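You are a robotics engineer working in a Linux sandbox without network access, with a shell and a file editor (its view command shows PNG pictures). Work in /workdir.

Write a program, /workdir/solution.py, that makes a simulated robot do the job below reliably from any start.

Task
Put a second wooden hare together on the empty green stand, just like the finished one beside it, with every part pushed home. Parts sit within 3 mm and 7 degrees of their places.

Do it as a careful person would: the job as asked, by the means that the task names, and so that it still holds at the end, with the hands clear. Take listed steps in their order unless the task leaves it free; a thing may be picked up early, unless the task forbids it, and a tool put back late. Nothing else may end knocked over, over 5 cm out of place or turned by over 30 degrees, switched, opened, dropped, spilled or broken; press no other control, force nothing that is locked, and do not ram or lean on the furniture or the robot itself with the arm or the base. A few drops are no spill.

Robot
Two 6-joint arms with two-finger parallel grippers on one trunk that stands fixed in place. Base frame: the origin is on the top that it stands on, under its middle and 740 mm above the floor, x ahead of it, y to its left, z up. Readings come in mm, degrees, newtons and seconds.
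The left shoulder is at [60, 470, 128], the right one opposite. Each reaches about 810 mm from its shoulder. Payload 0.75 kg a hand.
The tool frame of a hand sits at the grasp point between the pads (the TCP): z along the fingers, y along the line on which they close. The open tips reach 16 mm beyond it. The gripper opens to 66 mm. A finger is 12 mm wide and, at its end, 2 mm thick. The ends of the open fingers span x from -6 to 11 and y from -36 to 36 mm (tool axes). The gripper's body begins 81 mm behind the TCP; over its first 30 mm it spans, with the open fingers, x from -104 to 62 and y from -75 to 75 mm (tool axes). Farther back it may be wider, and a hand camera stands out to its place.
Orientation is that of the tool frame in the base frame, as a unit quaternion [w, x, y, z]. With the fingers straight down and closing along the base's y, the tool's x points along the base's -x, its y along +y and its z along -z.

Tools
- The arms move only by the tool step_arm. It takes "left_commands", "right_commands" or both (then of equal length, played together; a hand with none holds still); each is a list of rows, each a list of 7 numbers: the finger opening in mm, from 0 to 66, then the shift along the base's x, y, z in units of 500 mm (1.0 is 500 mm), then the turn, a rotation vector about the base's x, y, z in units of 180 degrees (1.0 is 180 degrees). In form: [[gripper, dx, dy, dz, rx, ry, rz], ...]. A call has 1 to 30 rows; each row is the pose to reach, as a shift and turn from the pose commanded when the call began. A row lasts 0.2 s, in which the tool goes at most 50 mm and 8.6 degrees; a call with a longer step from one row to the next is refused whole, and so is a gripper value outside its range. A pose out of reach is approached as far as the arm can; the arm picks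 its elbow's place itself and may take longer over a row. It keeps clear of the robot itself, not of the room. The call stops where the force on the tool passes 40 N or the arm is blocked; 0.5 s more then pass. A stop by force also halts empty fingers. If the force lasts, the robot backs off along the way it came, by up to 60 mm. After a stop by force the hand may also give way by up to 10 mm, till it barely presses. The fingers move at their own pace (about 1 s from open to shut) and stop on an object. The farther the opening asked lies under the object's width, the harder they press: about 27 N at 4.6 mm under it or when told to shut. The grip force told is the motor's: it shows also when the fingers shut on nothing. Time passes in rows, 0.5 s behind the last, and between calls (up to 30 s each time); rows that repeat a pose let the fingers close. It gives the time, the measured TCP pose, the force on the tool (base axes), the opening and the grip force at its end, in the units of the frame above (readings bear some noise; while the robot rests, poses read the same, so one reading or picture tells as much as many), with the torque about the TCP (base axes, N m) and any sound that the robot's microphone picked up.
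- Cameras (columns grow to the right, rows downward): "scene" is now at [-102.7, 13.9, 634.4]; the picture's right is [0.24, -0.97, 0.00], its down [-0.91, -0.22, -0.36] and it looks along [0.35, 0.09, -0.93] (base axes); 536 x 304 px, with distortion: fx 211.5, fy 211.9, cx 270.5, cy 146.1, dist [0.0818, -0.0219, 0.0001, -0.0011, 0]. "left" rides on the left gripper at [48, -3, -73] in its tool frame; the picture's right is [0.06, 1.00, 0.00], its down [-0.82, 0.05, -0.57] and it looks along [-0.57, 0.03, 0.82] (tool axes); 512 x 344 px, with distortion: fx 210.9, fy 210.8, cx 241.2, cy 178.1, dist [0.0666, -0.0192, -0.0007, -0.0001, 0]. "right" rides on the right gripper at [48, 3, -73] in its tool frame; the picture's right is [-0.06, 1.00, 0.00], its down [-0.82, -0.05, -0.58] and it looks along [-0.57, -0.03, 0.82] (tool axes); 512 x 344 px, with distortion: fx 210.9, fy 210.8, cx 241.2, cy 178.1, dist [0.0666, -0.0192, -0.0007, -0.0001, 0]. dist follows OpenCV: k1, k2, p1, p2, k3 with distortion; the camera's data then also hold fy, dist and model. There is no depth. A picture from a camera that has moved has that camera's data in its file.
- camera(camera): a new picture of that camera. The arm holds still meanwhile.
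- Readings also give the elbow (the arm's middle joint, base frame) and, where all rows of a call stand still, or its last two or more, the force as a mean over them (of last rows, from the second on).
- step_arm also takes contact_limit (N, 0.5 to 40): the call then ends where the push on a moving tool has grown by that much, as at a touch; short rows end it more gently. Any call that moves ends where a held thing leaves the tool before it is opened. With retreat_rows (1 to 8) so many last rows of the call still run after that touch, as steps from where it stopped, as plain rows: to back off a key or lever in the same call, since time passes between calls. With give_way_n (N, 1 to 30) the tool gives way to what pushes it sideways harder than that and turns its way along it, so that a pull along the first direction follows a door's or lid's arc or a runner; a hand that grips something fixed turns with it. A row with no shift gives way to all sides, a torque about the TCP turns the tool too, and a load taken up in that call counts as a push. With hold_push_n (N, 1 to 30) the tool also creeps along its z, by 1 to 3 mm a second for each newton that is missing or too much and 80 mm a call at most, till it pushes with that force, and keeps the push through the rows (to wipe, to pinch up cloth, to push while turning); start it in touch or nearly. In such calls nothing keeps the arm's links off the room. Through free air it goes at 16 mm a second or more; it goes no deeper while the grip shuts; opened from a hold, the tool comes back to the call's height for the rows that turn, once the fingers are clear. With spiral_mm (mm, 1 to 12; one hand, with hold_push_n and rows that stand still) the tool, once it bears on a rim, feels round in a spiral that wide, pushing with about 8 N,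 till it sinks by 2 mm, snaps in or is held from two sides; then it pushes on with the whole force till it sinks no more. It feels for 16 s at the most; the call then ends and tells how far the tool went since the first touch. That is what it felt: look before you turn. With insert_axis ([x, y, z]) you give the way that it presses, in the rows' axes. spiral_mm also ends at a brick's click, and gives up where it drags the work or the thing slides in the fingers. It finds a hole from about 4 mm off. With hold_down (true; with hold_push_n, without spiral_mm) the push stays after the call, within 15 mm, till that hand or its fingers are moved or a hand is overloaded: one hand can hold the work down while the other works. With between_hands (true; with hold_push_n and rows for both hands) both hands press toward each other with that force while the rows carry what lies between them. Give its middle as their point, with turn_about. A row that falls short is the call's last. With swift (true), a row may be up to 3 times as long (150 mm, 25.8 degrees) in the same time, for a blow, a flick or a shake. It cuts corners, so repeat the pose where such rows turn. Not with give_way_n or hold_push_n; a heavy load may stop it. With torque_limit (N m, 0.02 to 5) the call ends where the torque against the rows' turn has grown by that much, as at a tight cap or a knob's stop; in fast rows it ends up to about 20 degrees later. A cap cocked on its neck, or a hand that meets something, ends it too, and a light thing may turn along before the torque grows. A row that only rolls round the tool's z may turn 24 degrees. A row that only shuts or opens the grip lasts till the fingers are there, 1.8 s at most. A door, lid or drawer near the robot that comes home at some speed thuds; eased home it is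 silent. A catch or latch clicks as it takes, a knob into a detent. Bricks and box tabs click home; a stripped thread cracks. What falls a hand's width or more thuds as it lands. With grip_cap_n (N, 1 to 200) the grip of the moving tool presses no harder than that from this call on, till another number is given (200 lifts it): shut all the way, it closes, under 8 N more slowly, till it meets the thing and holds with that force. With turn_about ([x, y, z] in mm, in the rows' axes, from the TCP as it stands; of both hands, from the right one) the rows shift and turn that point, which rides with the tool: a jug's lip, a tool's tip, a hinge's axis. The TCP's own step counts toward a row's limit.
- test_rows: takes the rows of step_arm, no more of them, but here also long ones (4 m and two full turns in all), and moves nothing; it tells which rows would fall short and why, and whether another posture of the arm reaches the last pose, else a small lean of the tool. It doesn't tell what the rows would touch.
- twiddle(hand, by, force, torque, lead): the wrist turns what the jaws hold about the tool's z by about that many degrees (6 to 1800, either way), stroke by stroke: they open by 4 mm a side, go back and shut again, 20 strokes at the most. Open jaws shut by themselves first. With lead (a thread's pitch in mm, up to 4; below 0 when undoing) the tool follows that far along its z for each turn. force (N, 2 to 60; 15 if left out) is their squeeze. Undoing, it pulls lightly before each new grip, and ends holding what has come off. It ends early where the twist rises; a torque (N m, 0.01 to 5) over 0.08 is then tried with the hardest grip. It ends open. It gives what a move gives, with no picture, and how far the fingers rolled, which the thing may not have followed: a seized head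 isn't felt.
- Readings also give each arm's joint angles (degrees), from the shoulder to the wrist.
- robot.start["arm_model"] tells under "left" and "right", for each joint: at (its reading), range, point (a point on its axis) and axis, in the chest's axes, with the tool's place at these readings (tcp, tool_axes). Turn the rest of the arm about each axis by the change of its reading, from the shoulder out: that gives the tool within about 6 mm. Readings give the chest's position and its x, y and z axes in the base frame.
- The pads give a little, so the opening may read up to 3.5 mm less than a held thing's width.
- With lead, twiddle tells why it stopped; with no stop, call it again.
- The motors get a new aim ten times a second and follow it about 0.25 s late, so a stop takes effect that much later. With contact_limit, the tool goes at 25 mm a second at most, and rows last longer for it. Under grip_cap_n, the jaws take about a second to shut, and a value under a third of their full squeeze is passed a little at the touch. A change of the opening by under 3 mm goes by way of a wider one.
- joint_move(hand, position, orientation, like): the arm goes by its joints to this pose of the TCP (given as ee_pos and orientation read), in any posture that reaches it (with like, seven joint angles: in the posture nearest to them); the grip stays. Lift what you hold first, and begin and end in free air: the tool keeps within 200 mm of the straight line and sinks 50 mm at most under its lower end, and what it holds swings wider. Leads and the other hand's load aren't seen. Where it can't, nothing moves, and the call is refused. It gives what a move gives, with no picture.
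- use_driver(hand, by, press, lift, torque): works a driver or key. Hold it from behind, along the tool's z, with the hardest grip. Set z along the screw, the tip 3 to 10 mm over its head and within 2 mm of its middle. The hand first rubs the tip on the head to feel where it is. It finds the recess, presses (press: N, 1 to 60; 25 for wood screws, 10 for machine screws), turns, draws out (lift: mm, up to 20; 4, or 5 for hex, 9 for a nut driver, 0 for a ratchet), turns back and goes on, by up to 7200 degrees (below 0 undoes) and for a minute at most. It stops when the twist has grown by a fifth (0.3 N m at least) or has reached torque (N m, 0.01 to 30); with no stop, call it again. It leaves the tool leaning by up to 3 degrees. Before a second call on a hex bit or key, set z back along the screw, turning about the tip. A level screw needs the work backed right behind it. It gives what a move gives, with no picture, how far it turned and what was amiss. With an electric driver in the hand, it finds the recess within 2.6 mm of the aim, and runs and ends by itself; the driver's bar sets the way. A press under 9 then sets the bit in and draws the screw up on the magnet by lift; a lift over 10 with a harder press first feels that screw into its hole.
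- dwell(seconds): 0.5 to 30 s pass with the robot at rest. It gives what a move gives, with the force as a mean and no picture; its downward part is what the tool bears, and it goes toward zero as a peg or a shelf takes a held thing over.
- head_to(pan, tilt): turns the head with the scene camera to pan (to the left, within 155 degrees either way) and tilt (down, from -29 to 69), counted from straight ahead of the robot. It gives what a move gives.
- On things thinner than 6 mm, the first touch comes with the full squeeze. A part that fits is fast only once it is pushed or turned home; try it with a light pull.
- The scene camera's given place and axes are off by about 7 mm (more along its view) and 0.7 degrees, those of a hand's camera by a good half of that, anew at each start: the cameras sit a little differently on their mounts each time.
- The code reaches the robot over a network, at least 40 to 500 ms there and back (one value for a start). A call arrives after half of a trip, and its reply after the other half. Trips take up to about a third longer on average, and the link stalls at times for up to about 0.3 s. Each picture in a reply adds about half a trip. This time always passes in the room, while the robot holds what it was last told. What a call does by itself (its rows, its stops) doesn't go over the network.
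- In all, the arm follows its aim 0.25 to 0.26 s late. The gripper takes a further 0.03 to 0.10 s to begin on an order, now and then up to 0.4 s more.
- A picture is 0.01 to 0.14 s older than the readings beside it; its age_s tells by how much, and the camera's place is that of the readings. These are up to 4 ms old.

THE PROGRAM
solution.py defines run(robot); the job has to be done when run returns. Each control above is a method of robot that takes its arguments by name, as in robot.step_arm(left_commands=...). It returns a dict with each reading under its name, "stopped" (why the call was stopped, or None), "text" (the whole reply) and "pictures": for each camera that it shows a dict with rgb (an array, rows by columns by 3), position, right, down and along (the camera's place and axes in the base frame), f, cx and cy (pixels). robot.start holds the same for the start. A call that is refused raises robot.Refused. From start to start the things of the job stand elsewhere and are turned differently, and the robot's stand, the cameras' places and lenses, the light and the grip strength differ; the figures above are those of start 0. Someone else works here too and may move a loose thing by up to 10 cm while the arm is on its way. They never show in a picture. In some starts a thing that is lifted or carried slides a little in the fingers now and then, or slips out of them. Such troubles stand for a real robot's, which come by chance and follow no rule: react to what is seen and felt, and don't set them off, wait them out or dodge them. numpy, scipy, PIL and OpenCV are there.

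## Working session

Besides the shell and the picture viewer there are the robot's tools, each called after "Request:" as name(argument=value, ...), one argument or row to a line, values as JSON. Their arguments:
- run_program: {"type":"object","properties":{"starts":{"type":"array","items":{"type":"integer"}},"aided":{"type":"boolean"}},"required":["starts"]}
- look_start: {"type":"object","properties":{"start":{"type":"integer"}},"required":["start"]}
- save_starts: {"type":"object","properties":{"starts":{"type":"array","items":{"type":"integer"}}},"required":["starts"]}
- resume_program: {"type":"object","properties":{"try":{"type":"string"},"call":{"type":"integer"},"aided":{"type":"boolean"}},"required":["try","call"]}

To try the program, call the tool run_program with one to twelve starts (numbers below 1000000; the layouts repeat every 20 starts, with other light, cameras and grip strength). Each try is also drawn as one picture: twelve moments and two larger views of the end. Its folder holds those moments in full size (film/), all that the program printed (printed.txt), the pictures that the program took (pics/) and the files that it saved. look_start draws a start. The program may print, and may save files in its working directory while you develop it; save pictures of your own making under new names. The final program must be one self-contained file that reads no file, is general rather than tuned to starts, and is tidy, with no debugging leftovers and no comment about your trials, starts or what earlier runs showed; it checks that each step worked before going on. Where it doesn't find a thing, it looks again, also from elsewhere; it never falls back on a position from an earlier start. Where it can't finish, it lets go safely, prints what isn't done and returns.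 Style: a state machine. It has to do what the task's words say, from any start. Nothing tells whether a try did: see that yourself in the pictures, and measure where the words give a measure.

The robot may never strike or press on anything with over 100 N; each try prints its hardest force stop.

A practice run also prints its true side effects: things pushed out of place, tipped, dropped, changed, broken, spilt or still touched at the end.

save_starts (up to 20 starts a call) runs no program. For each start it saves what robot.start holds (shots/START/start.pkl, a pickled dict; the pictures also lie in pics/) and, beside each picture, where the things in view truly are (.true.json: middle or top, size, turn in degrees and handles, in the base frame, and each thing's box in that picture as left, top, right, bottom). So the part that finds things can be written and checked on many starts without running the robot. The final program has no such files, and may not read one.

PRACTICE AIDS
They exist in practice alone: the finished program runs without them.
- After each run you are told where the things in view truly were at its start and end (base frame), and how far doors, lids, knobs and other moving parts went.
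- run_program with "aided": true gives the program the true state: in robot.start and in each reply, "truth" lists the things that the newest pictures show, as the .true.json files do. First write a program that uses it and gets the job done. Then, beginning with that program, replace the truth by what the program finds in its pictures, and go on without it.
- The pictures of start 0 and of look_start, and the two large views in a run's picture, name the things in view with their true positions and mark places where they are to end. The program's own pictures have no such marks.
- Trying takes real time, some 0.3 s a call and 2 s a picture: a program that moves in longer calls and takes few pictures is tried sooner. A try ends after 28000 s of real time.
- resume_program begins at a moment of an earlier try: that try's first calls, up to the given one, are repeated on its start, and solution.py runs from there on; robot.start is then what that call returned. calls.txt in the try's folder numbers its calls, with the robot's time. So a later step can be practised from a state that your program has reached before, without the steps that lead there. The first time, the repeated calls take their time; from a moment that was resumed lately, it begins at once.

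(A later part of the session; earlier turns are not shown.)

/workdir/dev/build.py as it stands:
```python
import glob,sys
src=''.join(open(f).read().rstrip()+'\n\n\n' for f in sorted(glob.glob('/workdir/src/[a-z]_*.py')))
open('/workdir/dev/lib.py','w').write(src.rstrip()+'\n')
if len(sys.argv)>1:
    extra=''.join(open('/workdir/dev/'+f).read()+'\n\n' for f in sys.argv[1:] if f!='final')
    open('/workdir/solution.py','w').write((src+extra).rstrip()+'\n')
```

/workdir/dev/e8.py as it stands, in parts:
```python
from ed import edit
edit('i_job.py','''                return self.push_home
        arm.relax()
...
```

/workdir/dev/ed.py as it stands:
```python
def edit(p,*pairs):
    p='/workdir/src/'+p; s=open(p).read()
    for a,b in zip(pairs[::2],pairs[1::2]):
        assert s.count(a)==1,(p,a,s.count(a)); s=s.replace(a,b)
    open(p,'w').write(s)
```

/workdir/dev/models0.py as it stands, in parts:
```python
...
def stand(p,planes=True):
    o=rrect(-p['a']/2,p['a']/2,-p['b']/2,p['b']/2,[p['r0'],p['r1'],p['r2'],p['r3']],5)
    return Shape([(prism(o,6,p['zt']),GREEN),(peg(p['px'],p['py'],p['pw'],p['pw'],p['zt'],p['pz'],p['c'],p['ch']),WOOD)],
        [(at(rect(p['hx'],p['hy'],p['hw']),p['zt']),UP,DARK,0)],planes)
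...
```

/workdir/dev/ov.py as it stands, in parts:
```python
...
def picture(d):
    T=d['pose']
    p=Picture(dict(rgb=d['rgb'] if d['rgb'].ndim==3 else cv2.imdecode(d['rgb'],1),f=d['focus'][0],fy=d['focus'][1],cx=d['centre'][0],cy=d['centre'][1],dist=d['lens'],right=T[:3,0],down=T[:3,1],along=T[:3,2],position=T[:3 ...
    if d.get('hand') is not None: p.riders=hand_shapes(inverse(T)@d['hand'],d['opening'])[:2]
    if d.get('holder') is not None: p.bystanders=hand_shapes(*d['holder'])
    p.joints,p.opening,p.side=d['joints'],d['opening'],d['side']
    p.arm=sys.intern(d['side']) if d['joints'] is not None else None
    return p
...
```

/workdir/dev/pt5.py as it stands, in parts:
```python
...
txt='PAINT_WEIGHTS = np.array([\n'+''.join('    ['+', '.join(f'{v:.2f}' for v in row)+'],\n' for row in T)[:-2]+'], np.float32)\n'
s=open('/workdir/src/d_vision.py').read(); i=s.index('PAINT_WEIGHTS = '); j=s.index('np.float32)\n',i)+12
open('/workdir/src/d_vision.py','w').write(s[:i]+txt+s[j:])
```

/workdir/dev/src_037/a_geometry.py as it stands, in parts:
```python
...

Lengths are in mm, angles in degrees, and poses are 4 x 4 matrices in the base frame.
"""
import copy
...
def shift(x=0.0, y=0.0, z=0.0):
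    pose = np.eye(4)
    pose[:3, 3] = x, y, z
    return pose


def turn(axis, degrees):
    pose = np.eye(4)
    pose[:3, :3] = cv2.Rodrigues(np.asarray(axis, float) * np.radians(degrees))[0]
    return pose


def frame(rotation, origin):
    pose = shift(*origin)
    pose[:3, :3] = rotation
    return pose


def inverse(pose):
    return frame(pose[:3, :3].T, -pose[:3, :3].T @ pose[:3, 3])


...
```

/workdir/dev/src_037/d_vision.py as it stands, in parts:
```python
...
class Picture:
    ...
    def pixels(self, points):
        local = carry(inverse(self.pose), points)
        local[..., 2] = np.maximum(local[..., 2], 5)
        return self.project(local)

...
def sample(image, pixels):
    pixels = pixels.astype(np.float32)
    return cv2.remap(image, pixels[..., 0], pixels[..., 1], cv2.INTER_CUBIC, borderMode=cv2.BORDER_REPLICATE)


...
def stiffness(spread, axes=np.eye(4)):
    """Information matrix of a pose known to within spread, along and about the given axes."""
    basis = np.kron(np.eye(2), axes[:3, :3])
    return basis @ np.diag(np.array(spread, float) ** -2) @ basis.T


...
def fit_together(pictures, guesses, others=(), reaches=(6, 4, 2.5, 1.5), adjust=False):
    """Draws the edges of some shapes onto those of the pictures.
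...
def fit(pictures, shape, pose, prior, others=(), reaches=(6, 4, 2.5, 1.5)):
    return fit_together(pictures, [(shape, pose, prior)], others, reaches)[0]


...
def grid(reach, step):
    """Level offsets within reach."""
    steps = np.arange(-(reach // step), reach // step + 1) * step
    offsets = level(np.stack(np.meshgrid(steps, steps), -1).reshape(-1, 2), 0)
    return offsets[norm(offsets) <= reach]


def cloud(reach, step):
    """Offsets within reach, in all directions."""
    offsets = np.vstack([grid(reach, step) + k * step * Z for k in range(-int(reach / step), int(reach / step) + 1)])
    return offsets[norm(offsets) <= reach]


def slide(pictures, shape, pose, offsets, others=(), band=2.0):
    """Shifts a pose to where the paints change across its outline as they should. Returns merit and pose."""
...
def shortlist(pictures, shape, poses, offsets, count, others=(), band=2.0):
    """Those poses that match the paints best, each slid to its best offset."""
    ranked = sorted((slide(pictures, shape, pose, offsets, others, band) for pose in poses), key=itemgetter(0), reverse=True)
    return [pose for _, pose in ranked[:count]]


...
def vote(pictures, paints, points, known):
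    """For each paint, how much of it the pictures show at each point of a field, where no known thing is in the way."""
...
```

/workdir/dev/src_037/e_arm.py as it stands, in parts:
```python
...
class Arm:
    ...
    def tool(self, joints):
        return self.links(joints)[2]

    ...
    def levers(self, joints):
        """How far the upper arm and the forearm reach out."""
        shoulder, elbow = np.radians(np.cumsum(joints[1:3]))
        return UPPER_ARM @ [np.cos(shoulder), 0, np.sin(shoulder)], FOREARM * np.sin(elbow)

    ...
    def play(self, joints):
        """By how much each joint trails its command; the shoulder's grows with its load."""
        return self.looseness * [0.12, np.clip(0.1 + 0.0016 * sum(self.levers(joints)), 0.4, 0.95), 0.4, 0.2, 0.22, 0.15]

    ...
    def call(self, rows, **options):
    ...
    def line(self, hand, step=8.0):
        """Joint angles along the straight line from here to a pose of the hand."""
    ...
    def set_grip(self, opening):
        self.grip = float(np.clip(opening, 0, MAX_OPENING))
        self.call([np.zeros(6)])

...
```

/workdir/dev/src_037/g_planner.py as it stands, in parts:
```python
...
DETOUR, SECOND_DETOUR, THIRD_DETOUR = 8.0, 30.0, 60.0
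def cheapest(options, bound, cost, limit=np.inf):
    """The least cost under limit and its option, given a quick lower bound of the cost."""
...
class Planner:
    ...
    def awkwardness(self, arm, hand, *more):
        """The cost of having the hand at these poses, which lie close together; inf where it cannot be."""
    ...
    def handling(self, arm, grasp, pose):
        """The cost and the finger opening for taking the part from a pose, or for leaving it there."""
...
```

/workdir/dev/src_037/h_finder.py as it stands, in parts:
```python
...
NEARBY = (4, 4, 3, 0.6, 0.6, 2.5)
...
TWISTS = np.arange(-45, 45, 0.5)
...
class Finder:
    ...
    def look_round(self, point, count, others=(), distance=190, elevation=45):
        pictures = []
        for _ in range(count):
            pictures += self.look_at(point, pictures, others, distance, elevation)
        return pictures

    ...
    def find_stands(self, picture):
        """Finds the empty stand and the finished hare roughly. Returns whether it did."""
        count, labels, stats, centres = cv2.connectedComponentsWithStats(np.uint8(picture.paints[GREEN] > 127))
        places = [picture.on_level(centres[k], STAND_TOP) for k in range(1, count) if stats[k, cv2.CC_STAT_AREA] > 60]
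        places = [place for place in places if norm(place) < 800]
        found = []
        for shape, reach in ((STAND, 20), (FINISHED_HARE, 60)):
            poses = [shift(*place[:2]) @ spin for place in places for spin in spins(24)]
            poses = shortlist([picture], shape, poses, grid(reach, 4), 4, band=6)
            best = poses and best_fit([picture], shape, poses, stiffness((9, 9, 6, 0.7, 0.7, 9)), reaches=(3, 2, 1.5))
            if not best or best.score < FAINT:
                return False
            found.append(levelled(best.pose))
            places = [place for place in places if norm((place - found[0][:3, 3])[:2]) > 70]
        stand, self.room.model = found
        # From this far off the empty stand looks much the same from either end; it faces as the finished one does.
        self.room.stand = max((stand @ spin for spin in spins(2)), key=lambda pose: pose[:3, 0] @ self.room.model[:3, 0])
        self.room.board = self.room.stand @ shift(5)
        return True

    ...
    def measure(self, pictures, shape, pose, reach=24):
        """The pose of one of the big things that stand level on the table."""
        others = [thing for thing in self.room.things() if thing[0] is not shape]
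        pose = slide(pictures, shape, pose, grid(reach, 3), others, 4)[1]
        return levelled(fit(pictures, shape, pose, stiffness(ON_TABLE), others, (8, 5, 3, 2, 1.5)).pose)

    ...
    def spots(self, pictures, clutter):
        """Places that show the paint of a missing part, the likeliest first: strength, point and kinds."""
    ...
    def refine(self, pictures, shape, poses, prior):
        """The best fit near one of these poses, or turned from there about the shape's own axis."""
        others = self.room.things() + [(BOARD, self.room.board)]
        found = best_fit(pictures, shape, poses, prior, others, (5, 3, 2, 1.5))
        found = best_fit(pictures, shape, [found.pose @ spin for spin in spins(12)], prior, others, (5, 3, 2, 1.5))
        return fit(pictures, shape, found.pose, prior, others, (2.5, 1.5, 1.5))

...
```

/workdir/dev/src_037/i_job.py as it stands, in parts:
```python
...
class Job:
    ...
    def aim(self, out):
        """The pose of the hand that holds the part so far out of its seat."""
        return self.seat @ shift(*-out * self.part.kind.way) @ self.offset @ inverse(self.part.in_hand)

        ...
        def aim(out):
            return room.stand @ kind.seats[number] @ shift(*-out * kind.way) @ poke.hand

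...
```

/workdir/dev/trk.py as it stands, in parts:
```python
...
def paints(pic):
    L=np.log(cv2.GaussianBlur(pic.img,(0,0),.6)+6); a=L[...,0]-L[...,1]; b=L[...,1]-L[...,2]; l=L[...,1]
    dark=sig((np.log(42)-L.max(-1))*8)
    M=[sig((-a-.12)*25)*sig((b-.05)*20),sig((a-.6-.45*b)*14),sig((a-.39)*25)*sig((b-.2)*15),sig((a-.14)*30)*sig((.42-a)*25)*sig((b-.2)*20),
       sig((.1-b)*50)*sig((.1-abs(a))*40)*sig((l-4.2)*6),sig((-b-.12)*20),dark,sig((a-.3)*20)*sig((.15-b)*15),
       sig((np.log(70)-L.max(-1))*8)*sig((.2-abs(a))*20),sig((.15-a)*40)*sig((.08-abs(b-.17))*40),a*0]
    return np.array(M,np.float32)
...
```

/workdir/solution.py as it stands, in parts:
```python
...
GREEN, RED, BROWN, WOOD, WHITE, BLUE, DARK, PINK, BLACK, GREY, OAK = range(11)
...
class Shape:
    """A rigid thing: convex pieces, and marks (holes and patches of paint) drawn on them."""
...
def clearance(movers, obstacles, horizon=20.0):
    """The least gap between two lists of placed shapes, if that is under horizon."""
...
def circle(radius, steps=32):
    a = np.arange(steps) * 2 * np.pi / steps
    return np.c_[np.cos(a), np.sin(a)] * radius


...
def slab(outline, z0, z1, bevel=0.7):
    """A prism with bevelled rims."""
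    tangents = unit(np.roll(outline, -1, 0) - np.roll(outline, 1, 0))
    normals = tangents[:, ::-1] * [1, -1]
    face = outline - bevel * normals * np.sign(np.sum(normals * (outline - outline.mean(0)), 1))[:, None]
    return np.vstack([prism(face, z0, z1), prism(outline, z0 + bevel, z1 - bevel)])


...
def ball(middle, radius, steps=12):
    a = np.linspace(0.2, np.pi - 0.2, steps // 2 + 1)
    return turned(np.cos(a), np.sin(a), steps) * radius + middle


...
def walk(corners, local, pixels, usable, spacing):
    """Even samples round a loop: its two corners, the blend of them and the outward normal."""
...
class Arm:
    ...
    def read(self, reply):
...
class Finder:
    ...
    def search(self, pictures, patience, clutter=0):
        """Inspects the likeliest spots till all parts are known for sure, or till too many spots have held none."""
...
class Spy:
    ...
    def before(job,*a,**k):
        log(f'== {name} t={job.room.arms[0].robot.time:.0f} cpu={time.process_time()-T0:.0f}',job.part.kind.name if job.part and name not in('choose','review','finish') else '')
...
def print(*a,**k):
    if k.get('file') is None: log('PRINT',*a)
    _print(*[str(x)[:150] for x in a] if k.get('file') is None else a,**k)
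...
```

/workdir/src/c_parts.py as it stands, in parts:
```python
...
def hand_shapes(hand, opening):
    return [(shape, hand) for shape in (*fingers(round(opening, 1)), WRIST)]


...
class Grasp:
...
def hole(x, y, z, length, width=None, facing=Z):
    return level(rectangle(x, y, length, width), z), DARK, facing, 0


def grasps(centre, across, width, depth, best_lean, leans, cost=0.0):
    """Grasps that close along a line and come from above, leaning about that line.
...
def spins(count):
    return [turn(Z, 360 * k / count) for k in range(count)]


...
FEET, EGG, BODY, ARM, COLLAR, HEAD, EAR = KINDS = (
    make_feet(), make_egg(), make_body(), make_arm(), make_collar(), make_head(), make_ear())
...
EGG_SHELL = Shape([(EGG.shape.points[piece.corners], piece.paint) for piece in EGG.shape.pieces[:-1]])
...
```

View /workdir/runs/037_start134/film.png

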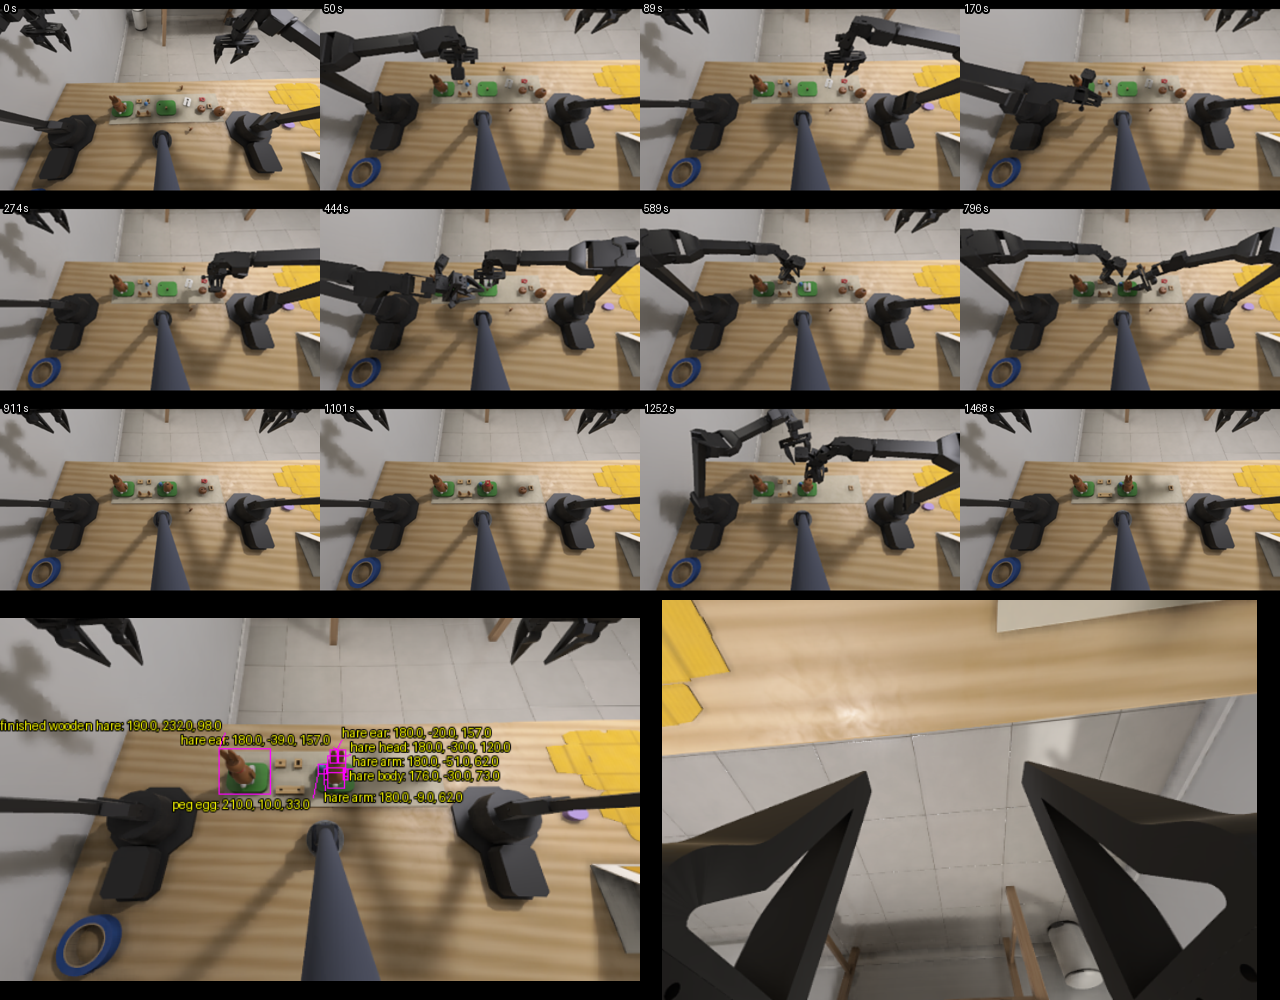

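```bash
cd /workdir/dev; python build.py final; cd ..; python - <<'E'
import ast,re,collections
s=open('solution.py').read(); t=ast.parse(s)
names=collections.Counter()
for n in ast.walk(t):
    if isinstance(n,ast.Name) and isinstance(n.ctx,ast.Load): names[n.id]+=1
    if isinstance(n,ast.Attribute) and isinstance(n.ctx,ast.Load): names[n.attr]+=1
defs=[]
for n in ast.walk(t):
    if isinstance(n,(ast.FunctionDef,ast.ClassDef)): defs.append((n.name,n.lineno))
    if isinstance(n,(ast.Import,ast.ImportFrom)): defs+=[(a.asname or a.name,n.lineno) for a in n.names]
    if isinstance(n,ast.Name) and isinstance(n.ctx,ast.Store): defs.append((n.id,n.lineno))
    if isinstance(n,ast.Attribute) and isinstance(n.ctx,ast.Store): defs.append((n.attr,n.lineno))
print('unused',[d for d in defs if not names[d[0]] and not d[0].startswith('_')])
for f in ast.walk(t):
    if isinstance(f,ast.FunctionDef):
        used={n.id for n in ast.walk(f) if isinstance(n,ast.Name) and isinstance(n.ctx,ast.Load)}
        st={n.id for n in ast.walk(f) if isinstance(n,ast.Name) and isinstance(n.ctx,ast.Store)}|{a.arg for a in f.args.args}
        u=[x for x in st-used if x not in('_','self')]
        if u: print(f.name,f.lineno,u)
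L=s.split('\n'); print(len(L),'lines; >120:',sum(len(l)>120 for l in L),'>130',sum(len(l)>130 for l in L))
for i,l in enumerate(L,1):
    if len(l)>120: print(i,len(l),l)
print([ (i,l) for i,l in enumerate(L,1) if re.search(r'open\(|pickle|truth|trial|earlier run|start \d|TODO|debug',l)])
E
```

```text
unused [('labels', 1535)]
find_stands 1533 ['labels']
2284 lines; >120: 44 >130 3
339 123     shape = Shape([(slab(part, 0, 9, 0.5), WHITE) for part in outlines], [hole(0, 0, 9, 12), hole(0, 0, 0, 12, facing=-Z)])
363 123     shape = Shape([(piece, RED) for piece in (slab(circle(15), -4, 4, 1), wing, wing * [1, -1, 1], ball((19.8, 0, 0), 3))],
366 121              for grasp in grasps((0, 0, z), turn(Z, angle)[:3, 1], 30, 0, 0, range(-45, 46, 15), extra + abs(angle) / 8)]
367 128     holds += [grasp for z, extra in ((-2.3, 3), (-1, 4)) for grasp in grasps((3, 0, z), X, 36, 0, 0, range(-45, 46, 15), extra)]
380 124     holds += [grasp for angle in (-30, 0, 30) for grasp in grasps((1, 0, 18), turn(Z, angle)[:3, 0], 48, 6, 0, ANY_LEAN, 8)]
393 123     holds = grasps((0, 0, 28), X, 6, 8, -15, range(-60, 61, 15)) + grasps((0, 0, 28), Y, 16, 8, -15, range(-60, 61, 15), 1)
411 121                 holds.append(Grasp(grasp.hand, grasp.width, min(((outward - 30) / 30) ** 2, 3) + (grasp.hand[1, 0] < 0)))
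426 122     bands = (0, 1.5, 4, 7, 10.7), (10.7, 13.1), (13.1, 16, 19), (19, 21.2), (21.2, 24, 26.5, 28.8, 30.8, 32.2, 33.1, 33.4)
430 123              for grasp in grasps((0, 0, 15), turn(Z, angle)[:3, 1], 26, 7, -30, (-120, -90, *range(-60, 61, 15), 90, 120))]
457 125     return [Grasp(shift(y=ARM.shape.high[1] - carry(hand, fingers(0)[0].points)[:, 1].min()) @ hand, 0, 0) for hand in hands]
465 130 # A small network that tells paints apart. Each row is a unit: the weights of its five colour terms, then its vote for each paint.
478 122     [-0.46, -0.22, 1.10, -0.38, 0.44, 1.31, -1.07, 0.84, 0.81, -1.13, -1.55, 0.61, -2.12, 2.47, -0.22, 0.04]], np.float32)
716 128     return [Fit(poses[k], merit[owner == k].sum() / max(counts[k], 1), (information + prior)[6 * k:, 6 * k:][:6, :6], counts[k])
755 122             u, v = (moved - side * depth * edges.normals).round().clip(0, picture.size - 1).astype(int).transpose(2, 0, 1)
763 125     ranked = sorted((slide(pictures, shape, pose, offsets, others, band) for pose in poses), key=itemgetter(0), reverse=True)
786 121         votes = votes * sample(gaussian_filter(np.float32(picture.paints[paint]), blur), picture.pixels(points)[None])[0]
913 121         return self.looseness * [0.12, np.clip(0.1 + 0.0016 * sum(self.levers(joints)), 0.4, 0.95), 0.4, 0.2, 0.22, 0.15]
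1006 126         Where it can, the shoulder alone makes the stroke; it waits near the mouth, and on its rim, while the others take aim.
1043 125             self.call([np.r_[(self.tool(self.line(shift(*step) @ self.hand)[-1]) - self.tool(self.joints))[:3, 3], 0, 0, 0]])
1047 127         self.lag = np.where(np.abs(self.joints - start) > 0.1, np.sign(self.joints - start) * self.play(self.joints), self.lag)
1155 122 LOOKOUTS = [(30, 0, 27), (45, 0, 27), (60, 10, 27), (30, 35, 27), (45, 40, 27), (60, 50, 27), (75, 40, 27), (60, 110, 27),
1202 121         standing += [(part.kind.shape, part.pose) for part in self.loose if part is not without and part.in_hand is None]
1251 126         ends = [(arm.hand_at(joints), clearance(arm.shapes(joints, opening), obstacles) - 2) for joints in (arm.joints, goal)]
1310 121                 apart = [angle_between((eye - point) * [1, 1, 0.4], (earlier - point) * [1, 1, 0.4]) for earlier in eyes]
1432 129         return min([THIRD_DETOUR] + [rest + self.awkwardness(arm, pose @ grasp.hand) for arm, grasp, rest in self.upright_holds])
1437 135         return min(THIRD_DETOUR, cheapest(self.upright_holds, lambda arm, grasp, rest: rest + self.awkwardness(arm, pose @ grasp.hand),
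1438 127                                           lambda arm, grasp, rest: rest + self.handling(arm, grasp, pose)[0], THIRD_DETOUR)[0])
1456 130         hare = assembly([(kind, number) for kind in KINDS[:KINDS.index(self.kind) + 1] for number in range(len(kind.seats))][:-1])
1513 122         """A list with a close picture of a point, from a side that adds to the earlier ones; empty if there is no way."""
1549 121         self.room.stand = max((stand @ spin for spin in spins(2)), key=lambda pose: pose[:3, 0] @ self.room.model[:3, 0])
1571 121                 found = fit([picture], STAND, pose, stiffness((15, 15, 15, 4, 4, 4)), others, (10, 7, 5, 3, 2, 1.5, 1.5))
1595 122         error = inverse(fit([picture], things, pose, stiffness((9, 9, 9, 0.8, 0.8, 1)), reaches=(4, 3, 2, 1.5, 1.5)).pose)
1618 125             room.stand = self.measure([picture] + self.look_round(room.stand[:3, 3], 2, distance=260), room.hare, room.stand)
1640 122                 spots.append((0.12 + 2 * vote(pictures, [EAR.paint], point + grid(3, 1.5)[None], []).max(), point, [EAR]))
1694 134             poses = shortlist(pictures, shape, [room.laid(shape, pose) for pose in poses], grid(reach, step), keep, band=1 + step / 2)
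1707 130         found = self.refine(pictures, shape, shortlist(pictures, shape, poses, cloud(5, 2), 10), stiffness((6, 6, 6, 12, 12, 12)))
1785 122             poses += shortlist([picture], room.hare, [room.stand @ turn(Z, angle) for angle in (-21, -14, -7, 7, 14, 21)],
1815 126         """Measures how a part sits in the hand that took the last picture, also after a slide. Returns whether it is seen."""
1846 131                          stiffness((0.3, 0.3, 0.3, 0.3, 0.3, 15), egg.pose), others + [(EGG_SHELL, egg.pose)], (3, 2, 2, 1.5, 1.5))
1849 123         egg.pose, egg.twists = egg.pose @ turn(Z, TWISTS[votes.argmax()]), np.roll(votes, len(votes) // 2 - votes.argmax())
1863 122             base, held = fit_together(pictures, [alone, (part.kind.shape, held.pose, in_fingers[2])], others, (3, 2, 1.5))
1877 127             guesses = [(rest, room.stand, stiffness(NEARBY)), (kind.shape, room.stand @ seat @ shift(*-out * kind.way), prior)]
1890 121 PROBES = (0, 0, 0), (0, 0, 0), (0, 0, 0), (0, 0, 3.5), (0, 0, -3.5), (0.8, 0, 0), (-0.8, 0, 0), (0, 0.8, 0), (0, -0.8, 0)
2055 127         arm.set_grip(next((wide for wide in openings if clearance(hand_shapes(arm.hand, wide), things, 1) >= 1), openings[-1]))
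[]
```

```bash
cd /workdir/dev; cp ../solution.py /tmp/before.py; python - <<'E'
from ed import edit
edit('c_parts.py',
'''    shape = Shape([(slab(part, 0, 9, 0.5), WHITE) for part in outlines], [hole(0, 0, 9, 12), hole(0, 0, 0, 12, facing=-Z)])''',
'''    shape = Shape([(slab(part, 0, 9, 0.5), WHITE) for part in outlines],
                  [hole(0, 0, 9, 12), hole(0, 0, 0, 12, facing=-Z)])''',
'''    shape = Shape([(piece, RED) for piece in (slab(circle(15), -4, 4, 1), wing, wing * [1, -1, 1], ball((19.8, 0, 0), 3))],''',
'''    shape = Shape([(piece, RED)
                   for piece in (slab(circle(15), -4, 4, 1), wing, wing * [1, -1, 1], ball((19.8, 0, 0), 3))],''',
'''turn(Z, angle)[:3, 1], 30, 0, 0, range(-45, 46, 15), extra + abs(angle) / 8)]''',
'''turn(Z, angle)[:3, 1], 30, 0, 0, range(-45, 46, 15),
                                 extra + abs(angle) / 8)]''',
'''((-2.3, 3), (-1, 4)) for grasp in''','''((-2.3, 3), (-1, 4))
              for grasp in''',
'''for angle in (-30, 0, 30) for grasp in grasps((1, 0, 18)''','''for angle in (-30, 0, 30)
              for grasp in grasps((1, 0, 18)''',
'''    holds = grasps((0, 0, 28), X, 6, 8, -15, range(-60, 61, 15)) + grasps((0, 0, 28), Y, 16, 8, -15, range(-60, 61, 15), 1)''',
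'''    holds = (grasps((0, 0, 28), X, 6, 8, -15, range(-60, 61, 15))
             + grasps((0, 0, 28), Y, 16, 8, -15, range(-60, 61, 15), 1))''',
'''Grasp(grasp.hand, grasp.width, min(((outward''','''Grasp(grasp.hand, grasp.width,
                                   min(((outward''',
'''    bands = (0, 1.5, 4, 7, 10.7), (10.7, 13.1), (13.1, 16, 19), (19, 21.2), (21.2, 24, 26.5, 28.8, 30.8, 32.2, 33.1, 33.4)''',
'''    bands = ((0, 1.5, 4, 7, 10.7), (10.7, 13.1), (13.1, 16, 19), (19, 21.2),
             (21.2, 24, 26.5, 28.8, 30.8, 32.2, 33.1, 33.4))''',
'''26, 7, -30, (-120,''','''26, 7, -30,
                                 (-120,''',
'''[:, 1].min()) @ hand, 0, 0) for hand in hands]''','''[:, 1].min()) @ hand, 0, 0)
            for hand in hands]''')
edit('d_vision.py',
'''tells paints apart. Each row''','''tells paints apart.
# Each row''',
'''-0.22, 0.04]], np.float32)''','''-0.22, 0.04],
], np.float32)''',
'''max(counts[k], 1), (information + prior)[6 * k:, 6 * k:][:6, :6], counts[k])
            for k in range(count)]''','''max(counts[k], 1),
                (information + prior)[6 * k:, 6 * k:][:6, :6], counts[k]) for k in range(count)]''',
'''            u, v = (moved - side * depth * edges.normals).round().clip(0, picture.size - 1).astype(int).transpose(2, 0, 1)
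''','''            probes = (moved - side * depth * edges.normals).round().clip(0, picture.size - 1)
            u, v = probes.astype(int).transpose(2, 0, 1)
''',
'''for pose in poses), key=itemgetter(0), reverse=True)''','''for pose in poses),
                    key=itemgetter(0), reverse=True)''',
'''        votes = votes * sample(gaussian_filter(np.float32(picture.paints[paint]), blur), picture.pixels(points)[None])[0]
''','''        patches = gaussian_filter(np.float32(picture.paints[paint]), blur)
        votes = votes * sample(patches, picture.pixels(points)[None])[0]
''')
edit('e_arm.py',
'''        return self.looseness * [0.12, np.clip(0.1 + 0.0016 * sum(self.levers(joints)), 0.4, 0.95), 0.4, 0.2, 0.22, 0.15]
''','''        shoulder = np.clip(0.1 + 0.0016 * sum(self.levers(joints)), 0.4, 0.95)
        return self.looseness * [0.12, shoulder, 0.4, 0.2, 0.22, 0.15]
''',
'''makes the stroke; it waits near the mouth, and on its rim, while the others take aim.''','''makes the stroke; it waits near the mouth, and on its rim,
        while the other joints take aim.''',
'''            self.call([np.r_[(self.tool(self.line(shift(*step) @ self.hand)[-1]) - self.tool(self.joints))[:3, 3], 0, 0, 0]])
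''','''            goal = self.tool(self.line(shift(*step) @ self.hand)[-1])
            self.call([np.r_[(goal - self.tool(self.joints))[:3, 3], 0, 0, 0]])
''',
'''        self.lag = np.where(np.abs(self.joints - start) > 0.1, np.sign(self.joints - start) * self.play(self.joints), self.lag)
''','''        moved = self.joints - start
        self.lag = np.where(np.abs(moved) > 0.1, np.sign(moved) * self.play(self.joints), self.lag)
''')
edit('f_room.py',
'''(75, 40, 27), (60, 110, 27),
            (80''','''(75, 40, 27),
            (60, 110, 27), (80''',
'''for part in self.loose if part is not without and''','''for part in self.loose
                     if part is not without and''',
'''obstacles) - 2) for joints in''','''obstacles) - 2)
                for joints in''',
'''[1, 1, 0.4]) for earlier in eyes]''','''[1, 1, 0.4])
                         for earlier in eyes]''')
edit('g_planner.py',
'''self.awkwardness(arm, pose @ grasp.hand) for arm, grasp, rest in self.upright_holds])''','''self.awkwardness(arm, pose @ grasp.hand)
                                     for arm, grasp, rest in self.upright_holds])''',
'''        return min(THIRD_DETOUR, cheapest(self.upright_holds, lambda arm, grasp, rest: rest + self.awkwardness(arm, pose @ grasp.hand),
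                                          lambda arm, grasp, rest: rest + self.handling(arm, grasp, pose)[0], THIRD_DETOUR)[0])
''','''        cost, _ = cheapest(self.upright_holds, lambda arm, grasp, rest: rest + self.awkwardness(arm, pose @ grasp.hand),
                           lambda arm, grasp, rest: rest + self.handling(arm, grasp, pose)[0], THIRD_DETOUR)
        return min(THIRD_DETOUR, cost)
''',
'''KINDS.index(self.kind) + 1] for number''','''KINDS.index(self.kind) + 1]
                         for number''')
edit('h_finder.py',
'''"""A list with a close picture of a point, from a side that adds to the earlier ones; empty if there is no way."""''',
'''"""A list with a close picture of a point, from a side that adds to the earlier ones; empty without a way."""''',
'''count, labels, stats''','''count, _, stats''',
'''for spin in spins(2)), key=''','''for spin in spins(2)),
                              key=''',
'''others, (10, 7, 5, 3, 2, 1.5, 1.5))''','''others,
                            (10, 7, 5, 3, 2, 1.5, 1.5))''',
'''        error = inverse(fit([picture], things, pose, stiffness((9, 9, 9, 0.8, 0.8, 1)), reaches=(4, 3, 2, 1.5, 1.5)).pose)
''','''        found = fit([picture], things, pose, stiffness((9, 9, 9, 0.8, 0.8, 1)), reaches=(4, 3, 2, 1.5, 1.5))
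        error = inverse(found.pose)
''',
'''            room.stand = self.measure([picture] + self.look_round(room.stand[:3, 3], 2, distance=260), room.hare, room.stand)
''','''            pictures = [picture] + self.look_round(room.stand[:3, 3], 2, distance=260)
            room.stand = self.measure(pictures, room.hare, room.stand)
''',
'''                spots.append((0.12 + 2 * vote(pictures, [EAR.paint], point + grid(3, 1.5)[None], []).max(), point, [EAR]))
''','''                votes = vote(pictures, [EAR.paint], point + grid(3, 1.5)[None], [])
                spots.append((0.12 + 2 * votes.max(), point, [EAR]))
''',
'''grid(reach, step), keep, band=''','''grid(reach, step), keep,
                              band=''',
'''        found = self.refine(pictures, shape, shortlist(pictures, shape, poses, cloud(5, 2), 10), stiffness((6, 6, 6, 12, 12, 12)))
''','''        poses = shortlist(pictures, shape, poses, cloud(5, 2), 10)
        found = self.refine(pictures, shape, poses, stiffness((6, 6, 6, 12, 12, 12)))
''',
'''            poses += shortlist([picture], room.hare, [room.stand @ turn(Z, angle) for angle in (-21, -14, -7, 7, 14, 21)],
                               planes[0], 1, others)
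''','''            twisted = [room.stand @ turn(Z, angle) for angle in (-21, -14, -7, 7, 14, 21)]
            poses += shortlist([picture], room.hare, twisted, planes[0], 1, others)
''',
'''"""Measures how a part sits in the hand that took the last picture, also after a slide. Returns whether it is seen."""''',
'''"""Measures how a part sits in the hand of the last picture, even after a slide. Returns whether it shows."""''',
'''others + [(EGG_SHELL, egg.pose)], (3, 2''','''others + [(EGG_SHELL, egg.pose)],
                         (3, 2''',
'''        egg.pose, egg.twists = egg.pose @ turn(Z, TWISTS[votes.argmax()]), np.roll(votes, len(votes) // 2 - votes.argmax())
''','''        egg.pose = egg.pose @ turn(Z, TWISTS[votes.argmax()])
        egg.twists = np.roll(votes, len(votes) // 2 - votes.argmax())
''',
'''            base, held = fit_together(pictures, [alone, (part.kind.shape, held.pose, in_fingers[2])], others, (3, 2, 1.5))
''','''            in_fingers = part.kind.shape, held.pose, in_fingers[2]
            base, held = fit_together(pictures, [alone, in_fingers], others, (3, 2, 1.5))
''',
'''stiffness(NEARBY)), (kind.shape, room.stand''','''stiffness(NEARBY)),
                       (kind.shape, room.stand''')
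edit('i_job.py',
'''PROBES = (0, 0, 0), (0, 0, 0), (0, 0, 0), (0, 0, 3.5), (0, 0, -3.5), (0.8, 0, 0), (-0.8, 0, 0), (0, 0.8, 0), (0, -0.8, 0)''',
'''PROBES = ((0, 0, 0), (0, 0, 0), (0, 0, 0), (0, 0, 3.5), (0, 0, -3.5),
          (0.8, 0, 0), (-0.8, 0, 0), (0, 0.8, 0), (0, -0.8, 0))''',
'''        arm.set_grip(next((wide for wide in openings if clearance(hand_shapes(arm.hand, wide), things, 1) >= 1), openings[-1]))
''','''        clear = (wide for wide in openings if clearance(hand_shapes(arm.hand, wide), things, 1) >= 1)
        arm.set_grip(next(clear, openings[-1]))
''')
edit('a_geometry.py','''Lengths are in mm, angles in degrees, and poses are 4 x 4 matrices in the base frame.
''','''Things are found by fitting their shapes to the edges in the pictures. One hand brings each part to its seat while
the other hand's camera watches. The state machine is the class Job, at the end of this file.

Lengths are in mm, angles in degrees, and poses are 4 x 4 matrices in the base frame.
''')
E
python build.py final; python - <<'E'
import ast,difflib
a=ast.unparse(ast.parse(open('/tmp/before.py').read())).split('\n'); s=open('/workdir/solution.py').read(); b=ast.unparse(ast.parse(s)).split('\n')
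print('\n'.join(l[:170] for l in difflib.unified_diff(a,b,n=0,lineterm='') if not l.startswith('@@')))
print([(i,len(l)) for i,l in enumerate(s.split('\n'),1) if len(l)>120])
E
```

```text
--- 
+++ 
+
+Things are found by fitting their shapes to the edges in the pictures. One hand brings each part to its seat while
+the other hand's camera watches. The state machine is the class Job, at the end of this file.
-            u, v = (moved - side * depth * edges.normals).round().clip(0, picture.size - 1).astype(int).transpose(2, 0, 1)
+            probes = (moved - side * depth * edges.normals).round().clip(0, picture.size - 1)
+            u, v = probes.astype(int).transpose(2, 0, 1)
-        votes = votes * sample(gaussian_filter(np.float32(picture.paints[paint]), blur), picture.pixels(points)[None])[0]
+        patches = gaussian_filter(np.float32(picture.paints[paint]), blur)
+        votes = votes * sample(patches, picture.pixels(points)[None])[0]
-        return self.looseness * [0.12, np.clip(0.1 + 0.0016 * sum(self.levers(joints)), 0.4, 0.95), 0.4, 0.2, 0.22, 0.15]
+        shoulder = np.clip(0.1 + 0.0016 * sum(self.levers(joints)), 0.4, 0.95)
+        return self.looseness * [0.12, shoulder, 0.4, 0.2, 0.22, 0.15]
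-        Where it can, the shoulder alone makes the stroke; it waits near the mouth, and on its rim, while the others take aim.
+        Where it can, the shoulder alone makes the stroke; it waits near the mouth, and on its rim,
+        while the other joints take aim.
-            self.call([np.r_[(self.tool(self.line(shift(*step) @ self.hand)[-1]) - self.tool(self.joints))[:3, 3], 0, 0, 0]])
+            goal = self.tool(self.line(shift(*step) @ self.hand)[-1])
+            self.call([np.r_[(goal - self.tool(self.joints))[:3, 3], 0, 0, 0]])
-        self.lag = np.where(np.abs(self.joints - start) > 0.1, np.sign(self.joints - start) * self.play(self.joints), self.lag)
+        moved = self.joints - start
+        self.lag = np.where(np.abs(moved) > 0.1, np.sign(moved) * self.play(self.joints), self.lag)
-        return min(THIRD_DETOUR, cheapest(self.upright_holds, lambda arm, grasp, rest: rest + self.awkwardness(arm, pose @ grasp.hand), lambda arm, grasp, rest: rest + s
+        cost, _ = cheapest(self.upright_holds, lambda arm, grasp, rest: rest + self.awkwardness(arm, pose @ grasp.hand), lambda arm, grasp, rest: rest + self.handling(ar
+        return min(THIRD_DETOUR, cost)
-        """A list with a close picture of a point, from a side that adds to the earlier ones; empty if there is no way."""
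+        """A list with a close picture of a point, from a side that adds to the earlier ones; empty without a way."""
-        count, labels, stats, centres = cv2.connectedComponentsWithStats(np.uint8(picture.paints[GREEN] > 127))
+        count, _, stats, centres = cv2.connectedComponentsWithStats(np.uint8(picture.paints[GREEN] > 127))
-        error = inverse(fit([picture], things, pose, stiffness((9, 9, 9, 0.8, 0.8, 1)), reaches=(4, 3, 2, 1.5, 1.5)).pose)
+        found = fit([picture], things, pose, stiffness((9, 9, 9, 0.8, 0.8, 1)), reaches=(4, 3, 2, 1.5, 1.5))
+        error = inverse(found.pose)
-            room.stand = self.measure([picture] + self.look_round(room.stand[:3, 3], 2, distance=260), room.hare, room.stand)
+            pictures = [picture] + self.look_round(room.stand[:3, 3], 2, distance=260)
+            room.stand = self.measure(pictures, room.hare, room.stand)
-                spots.append((0.12 + 2 * vote(pictures, [EAR.paint], point + grid(3, 1.5)[None], []).max(), point, [EAR]))
+                votes = vote(pictures, [EAR.paint], point + grid(3, 1.5)[None], [])
+                spots.append((0.12 + 2 * votes.max(), point, [EAR]))
-        found = self.refine(pictures, shape, shortlist(pictures, shape, poses, cloud(5, 2), 10), stiffness((6, 6, 6, 12, 12, 12)))
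+        poses = shortlist(pictures, shape, poses, cloud(5, 2), 10)
+        found = self.refine(pictures, shape, poses, stiffness((6, 6, 6, 12, 12, 12)))
-            poses += shortlist([picture], room.hare, [room.stand @ turn(Z, angle) for angle in (-21, -14, -7, 7, 14, 21)], planes[0], 1, others)
+            twisted = [room.stand @ turn(Z, angle) for angle in (-21, -14, -7, 7, 14, 21)]
+            poses += shortlist([picture], room.hare, twisted, planes[0], 1, others)
-        """Measures how a part sits in the hand that took the last picture, also after a slide. Returns whether it is seen."""
+        """Measures how a part sits in the hand of the last picture, even after a slide. Returns whether it shows."""
-        egg.pose, egg.twists = (egg.pose @ turn(Z, TWISTS[votes.argmax()]), np.roll(votes, len(votes) // 2 - votes.argmax()))
+        egg.pose = egg.pose @ turn(Z, TWISTS[votes.argmax()])
+        egg.twists = np.roll(votes, len(votes) // 2 - votes.argmax())
-            base, held = fit_together(pictures, [alone, (part.kind.shape, held.pose, in_fingers[2])], others, (3, 2, 1.5))
+            in_fingers = (part.kind.shape, held.pose, in_fingers[2])
+            base, held = fit_together(pictures, [alone, in_fingers], others, (3, 2, 1.5))
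-        arm.set_grip(next((wide for wide in openings if clearance(hand_shapes(arm.hand, wide), things, 1) >= 1), openings[-1]))
+        clear = (wide for wide in openings if clearance(hand_shapes(arm.hand, wide), things, 1) >= 1)
+        arm.set_grip(next(clear, openings[-1]))
[]
```

```bash
cd /workdir/dev; export OMP_NUM_THREADS=1; rm -rf src_038; cp -r ../src src_038; timeout 560 python fake.py 14 2>&1 | tail -n 4; tail -n 25 ../solution.py
```

```text
The hare is complete.
layout 14 calls 407 t 791 unseated []
            return self.recover
        part.width = arm.opening
        if part.engaged or arm.hand[2, 3] < 60 or clearance(arm.shapes()[:1], [(room.hare, room.stand)]) < 15:
            return self.let_go
        self.tries["carry"] = max(self.tries["carry"], 3)
        return self.carry

    def finish(self):
        """Takes the hands away and tells what is not done."""
        room = self.room
        for arm in room.arms:
            try:
                if arm.load:
                    self.lower()
                    self.release()
                room.park(arm)
            except Blocked as trouble:
                print(f"The {arm.side} arm could not park:", trouble)
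        undone = [f"{kind.name} not fitted" for kind in KINDS for _ in room.free_seats(kind)]
        undone += [f"{kind.name} stands {out:.1f} mm out" for (kind, _), out in self.standing_out.items()]
        print("Not done: " + ", ".join(undone) if undone else "The hare is complete.")


def run(robot):
    Job(robot).run()
```

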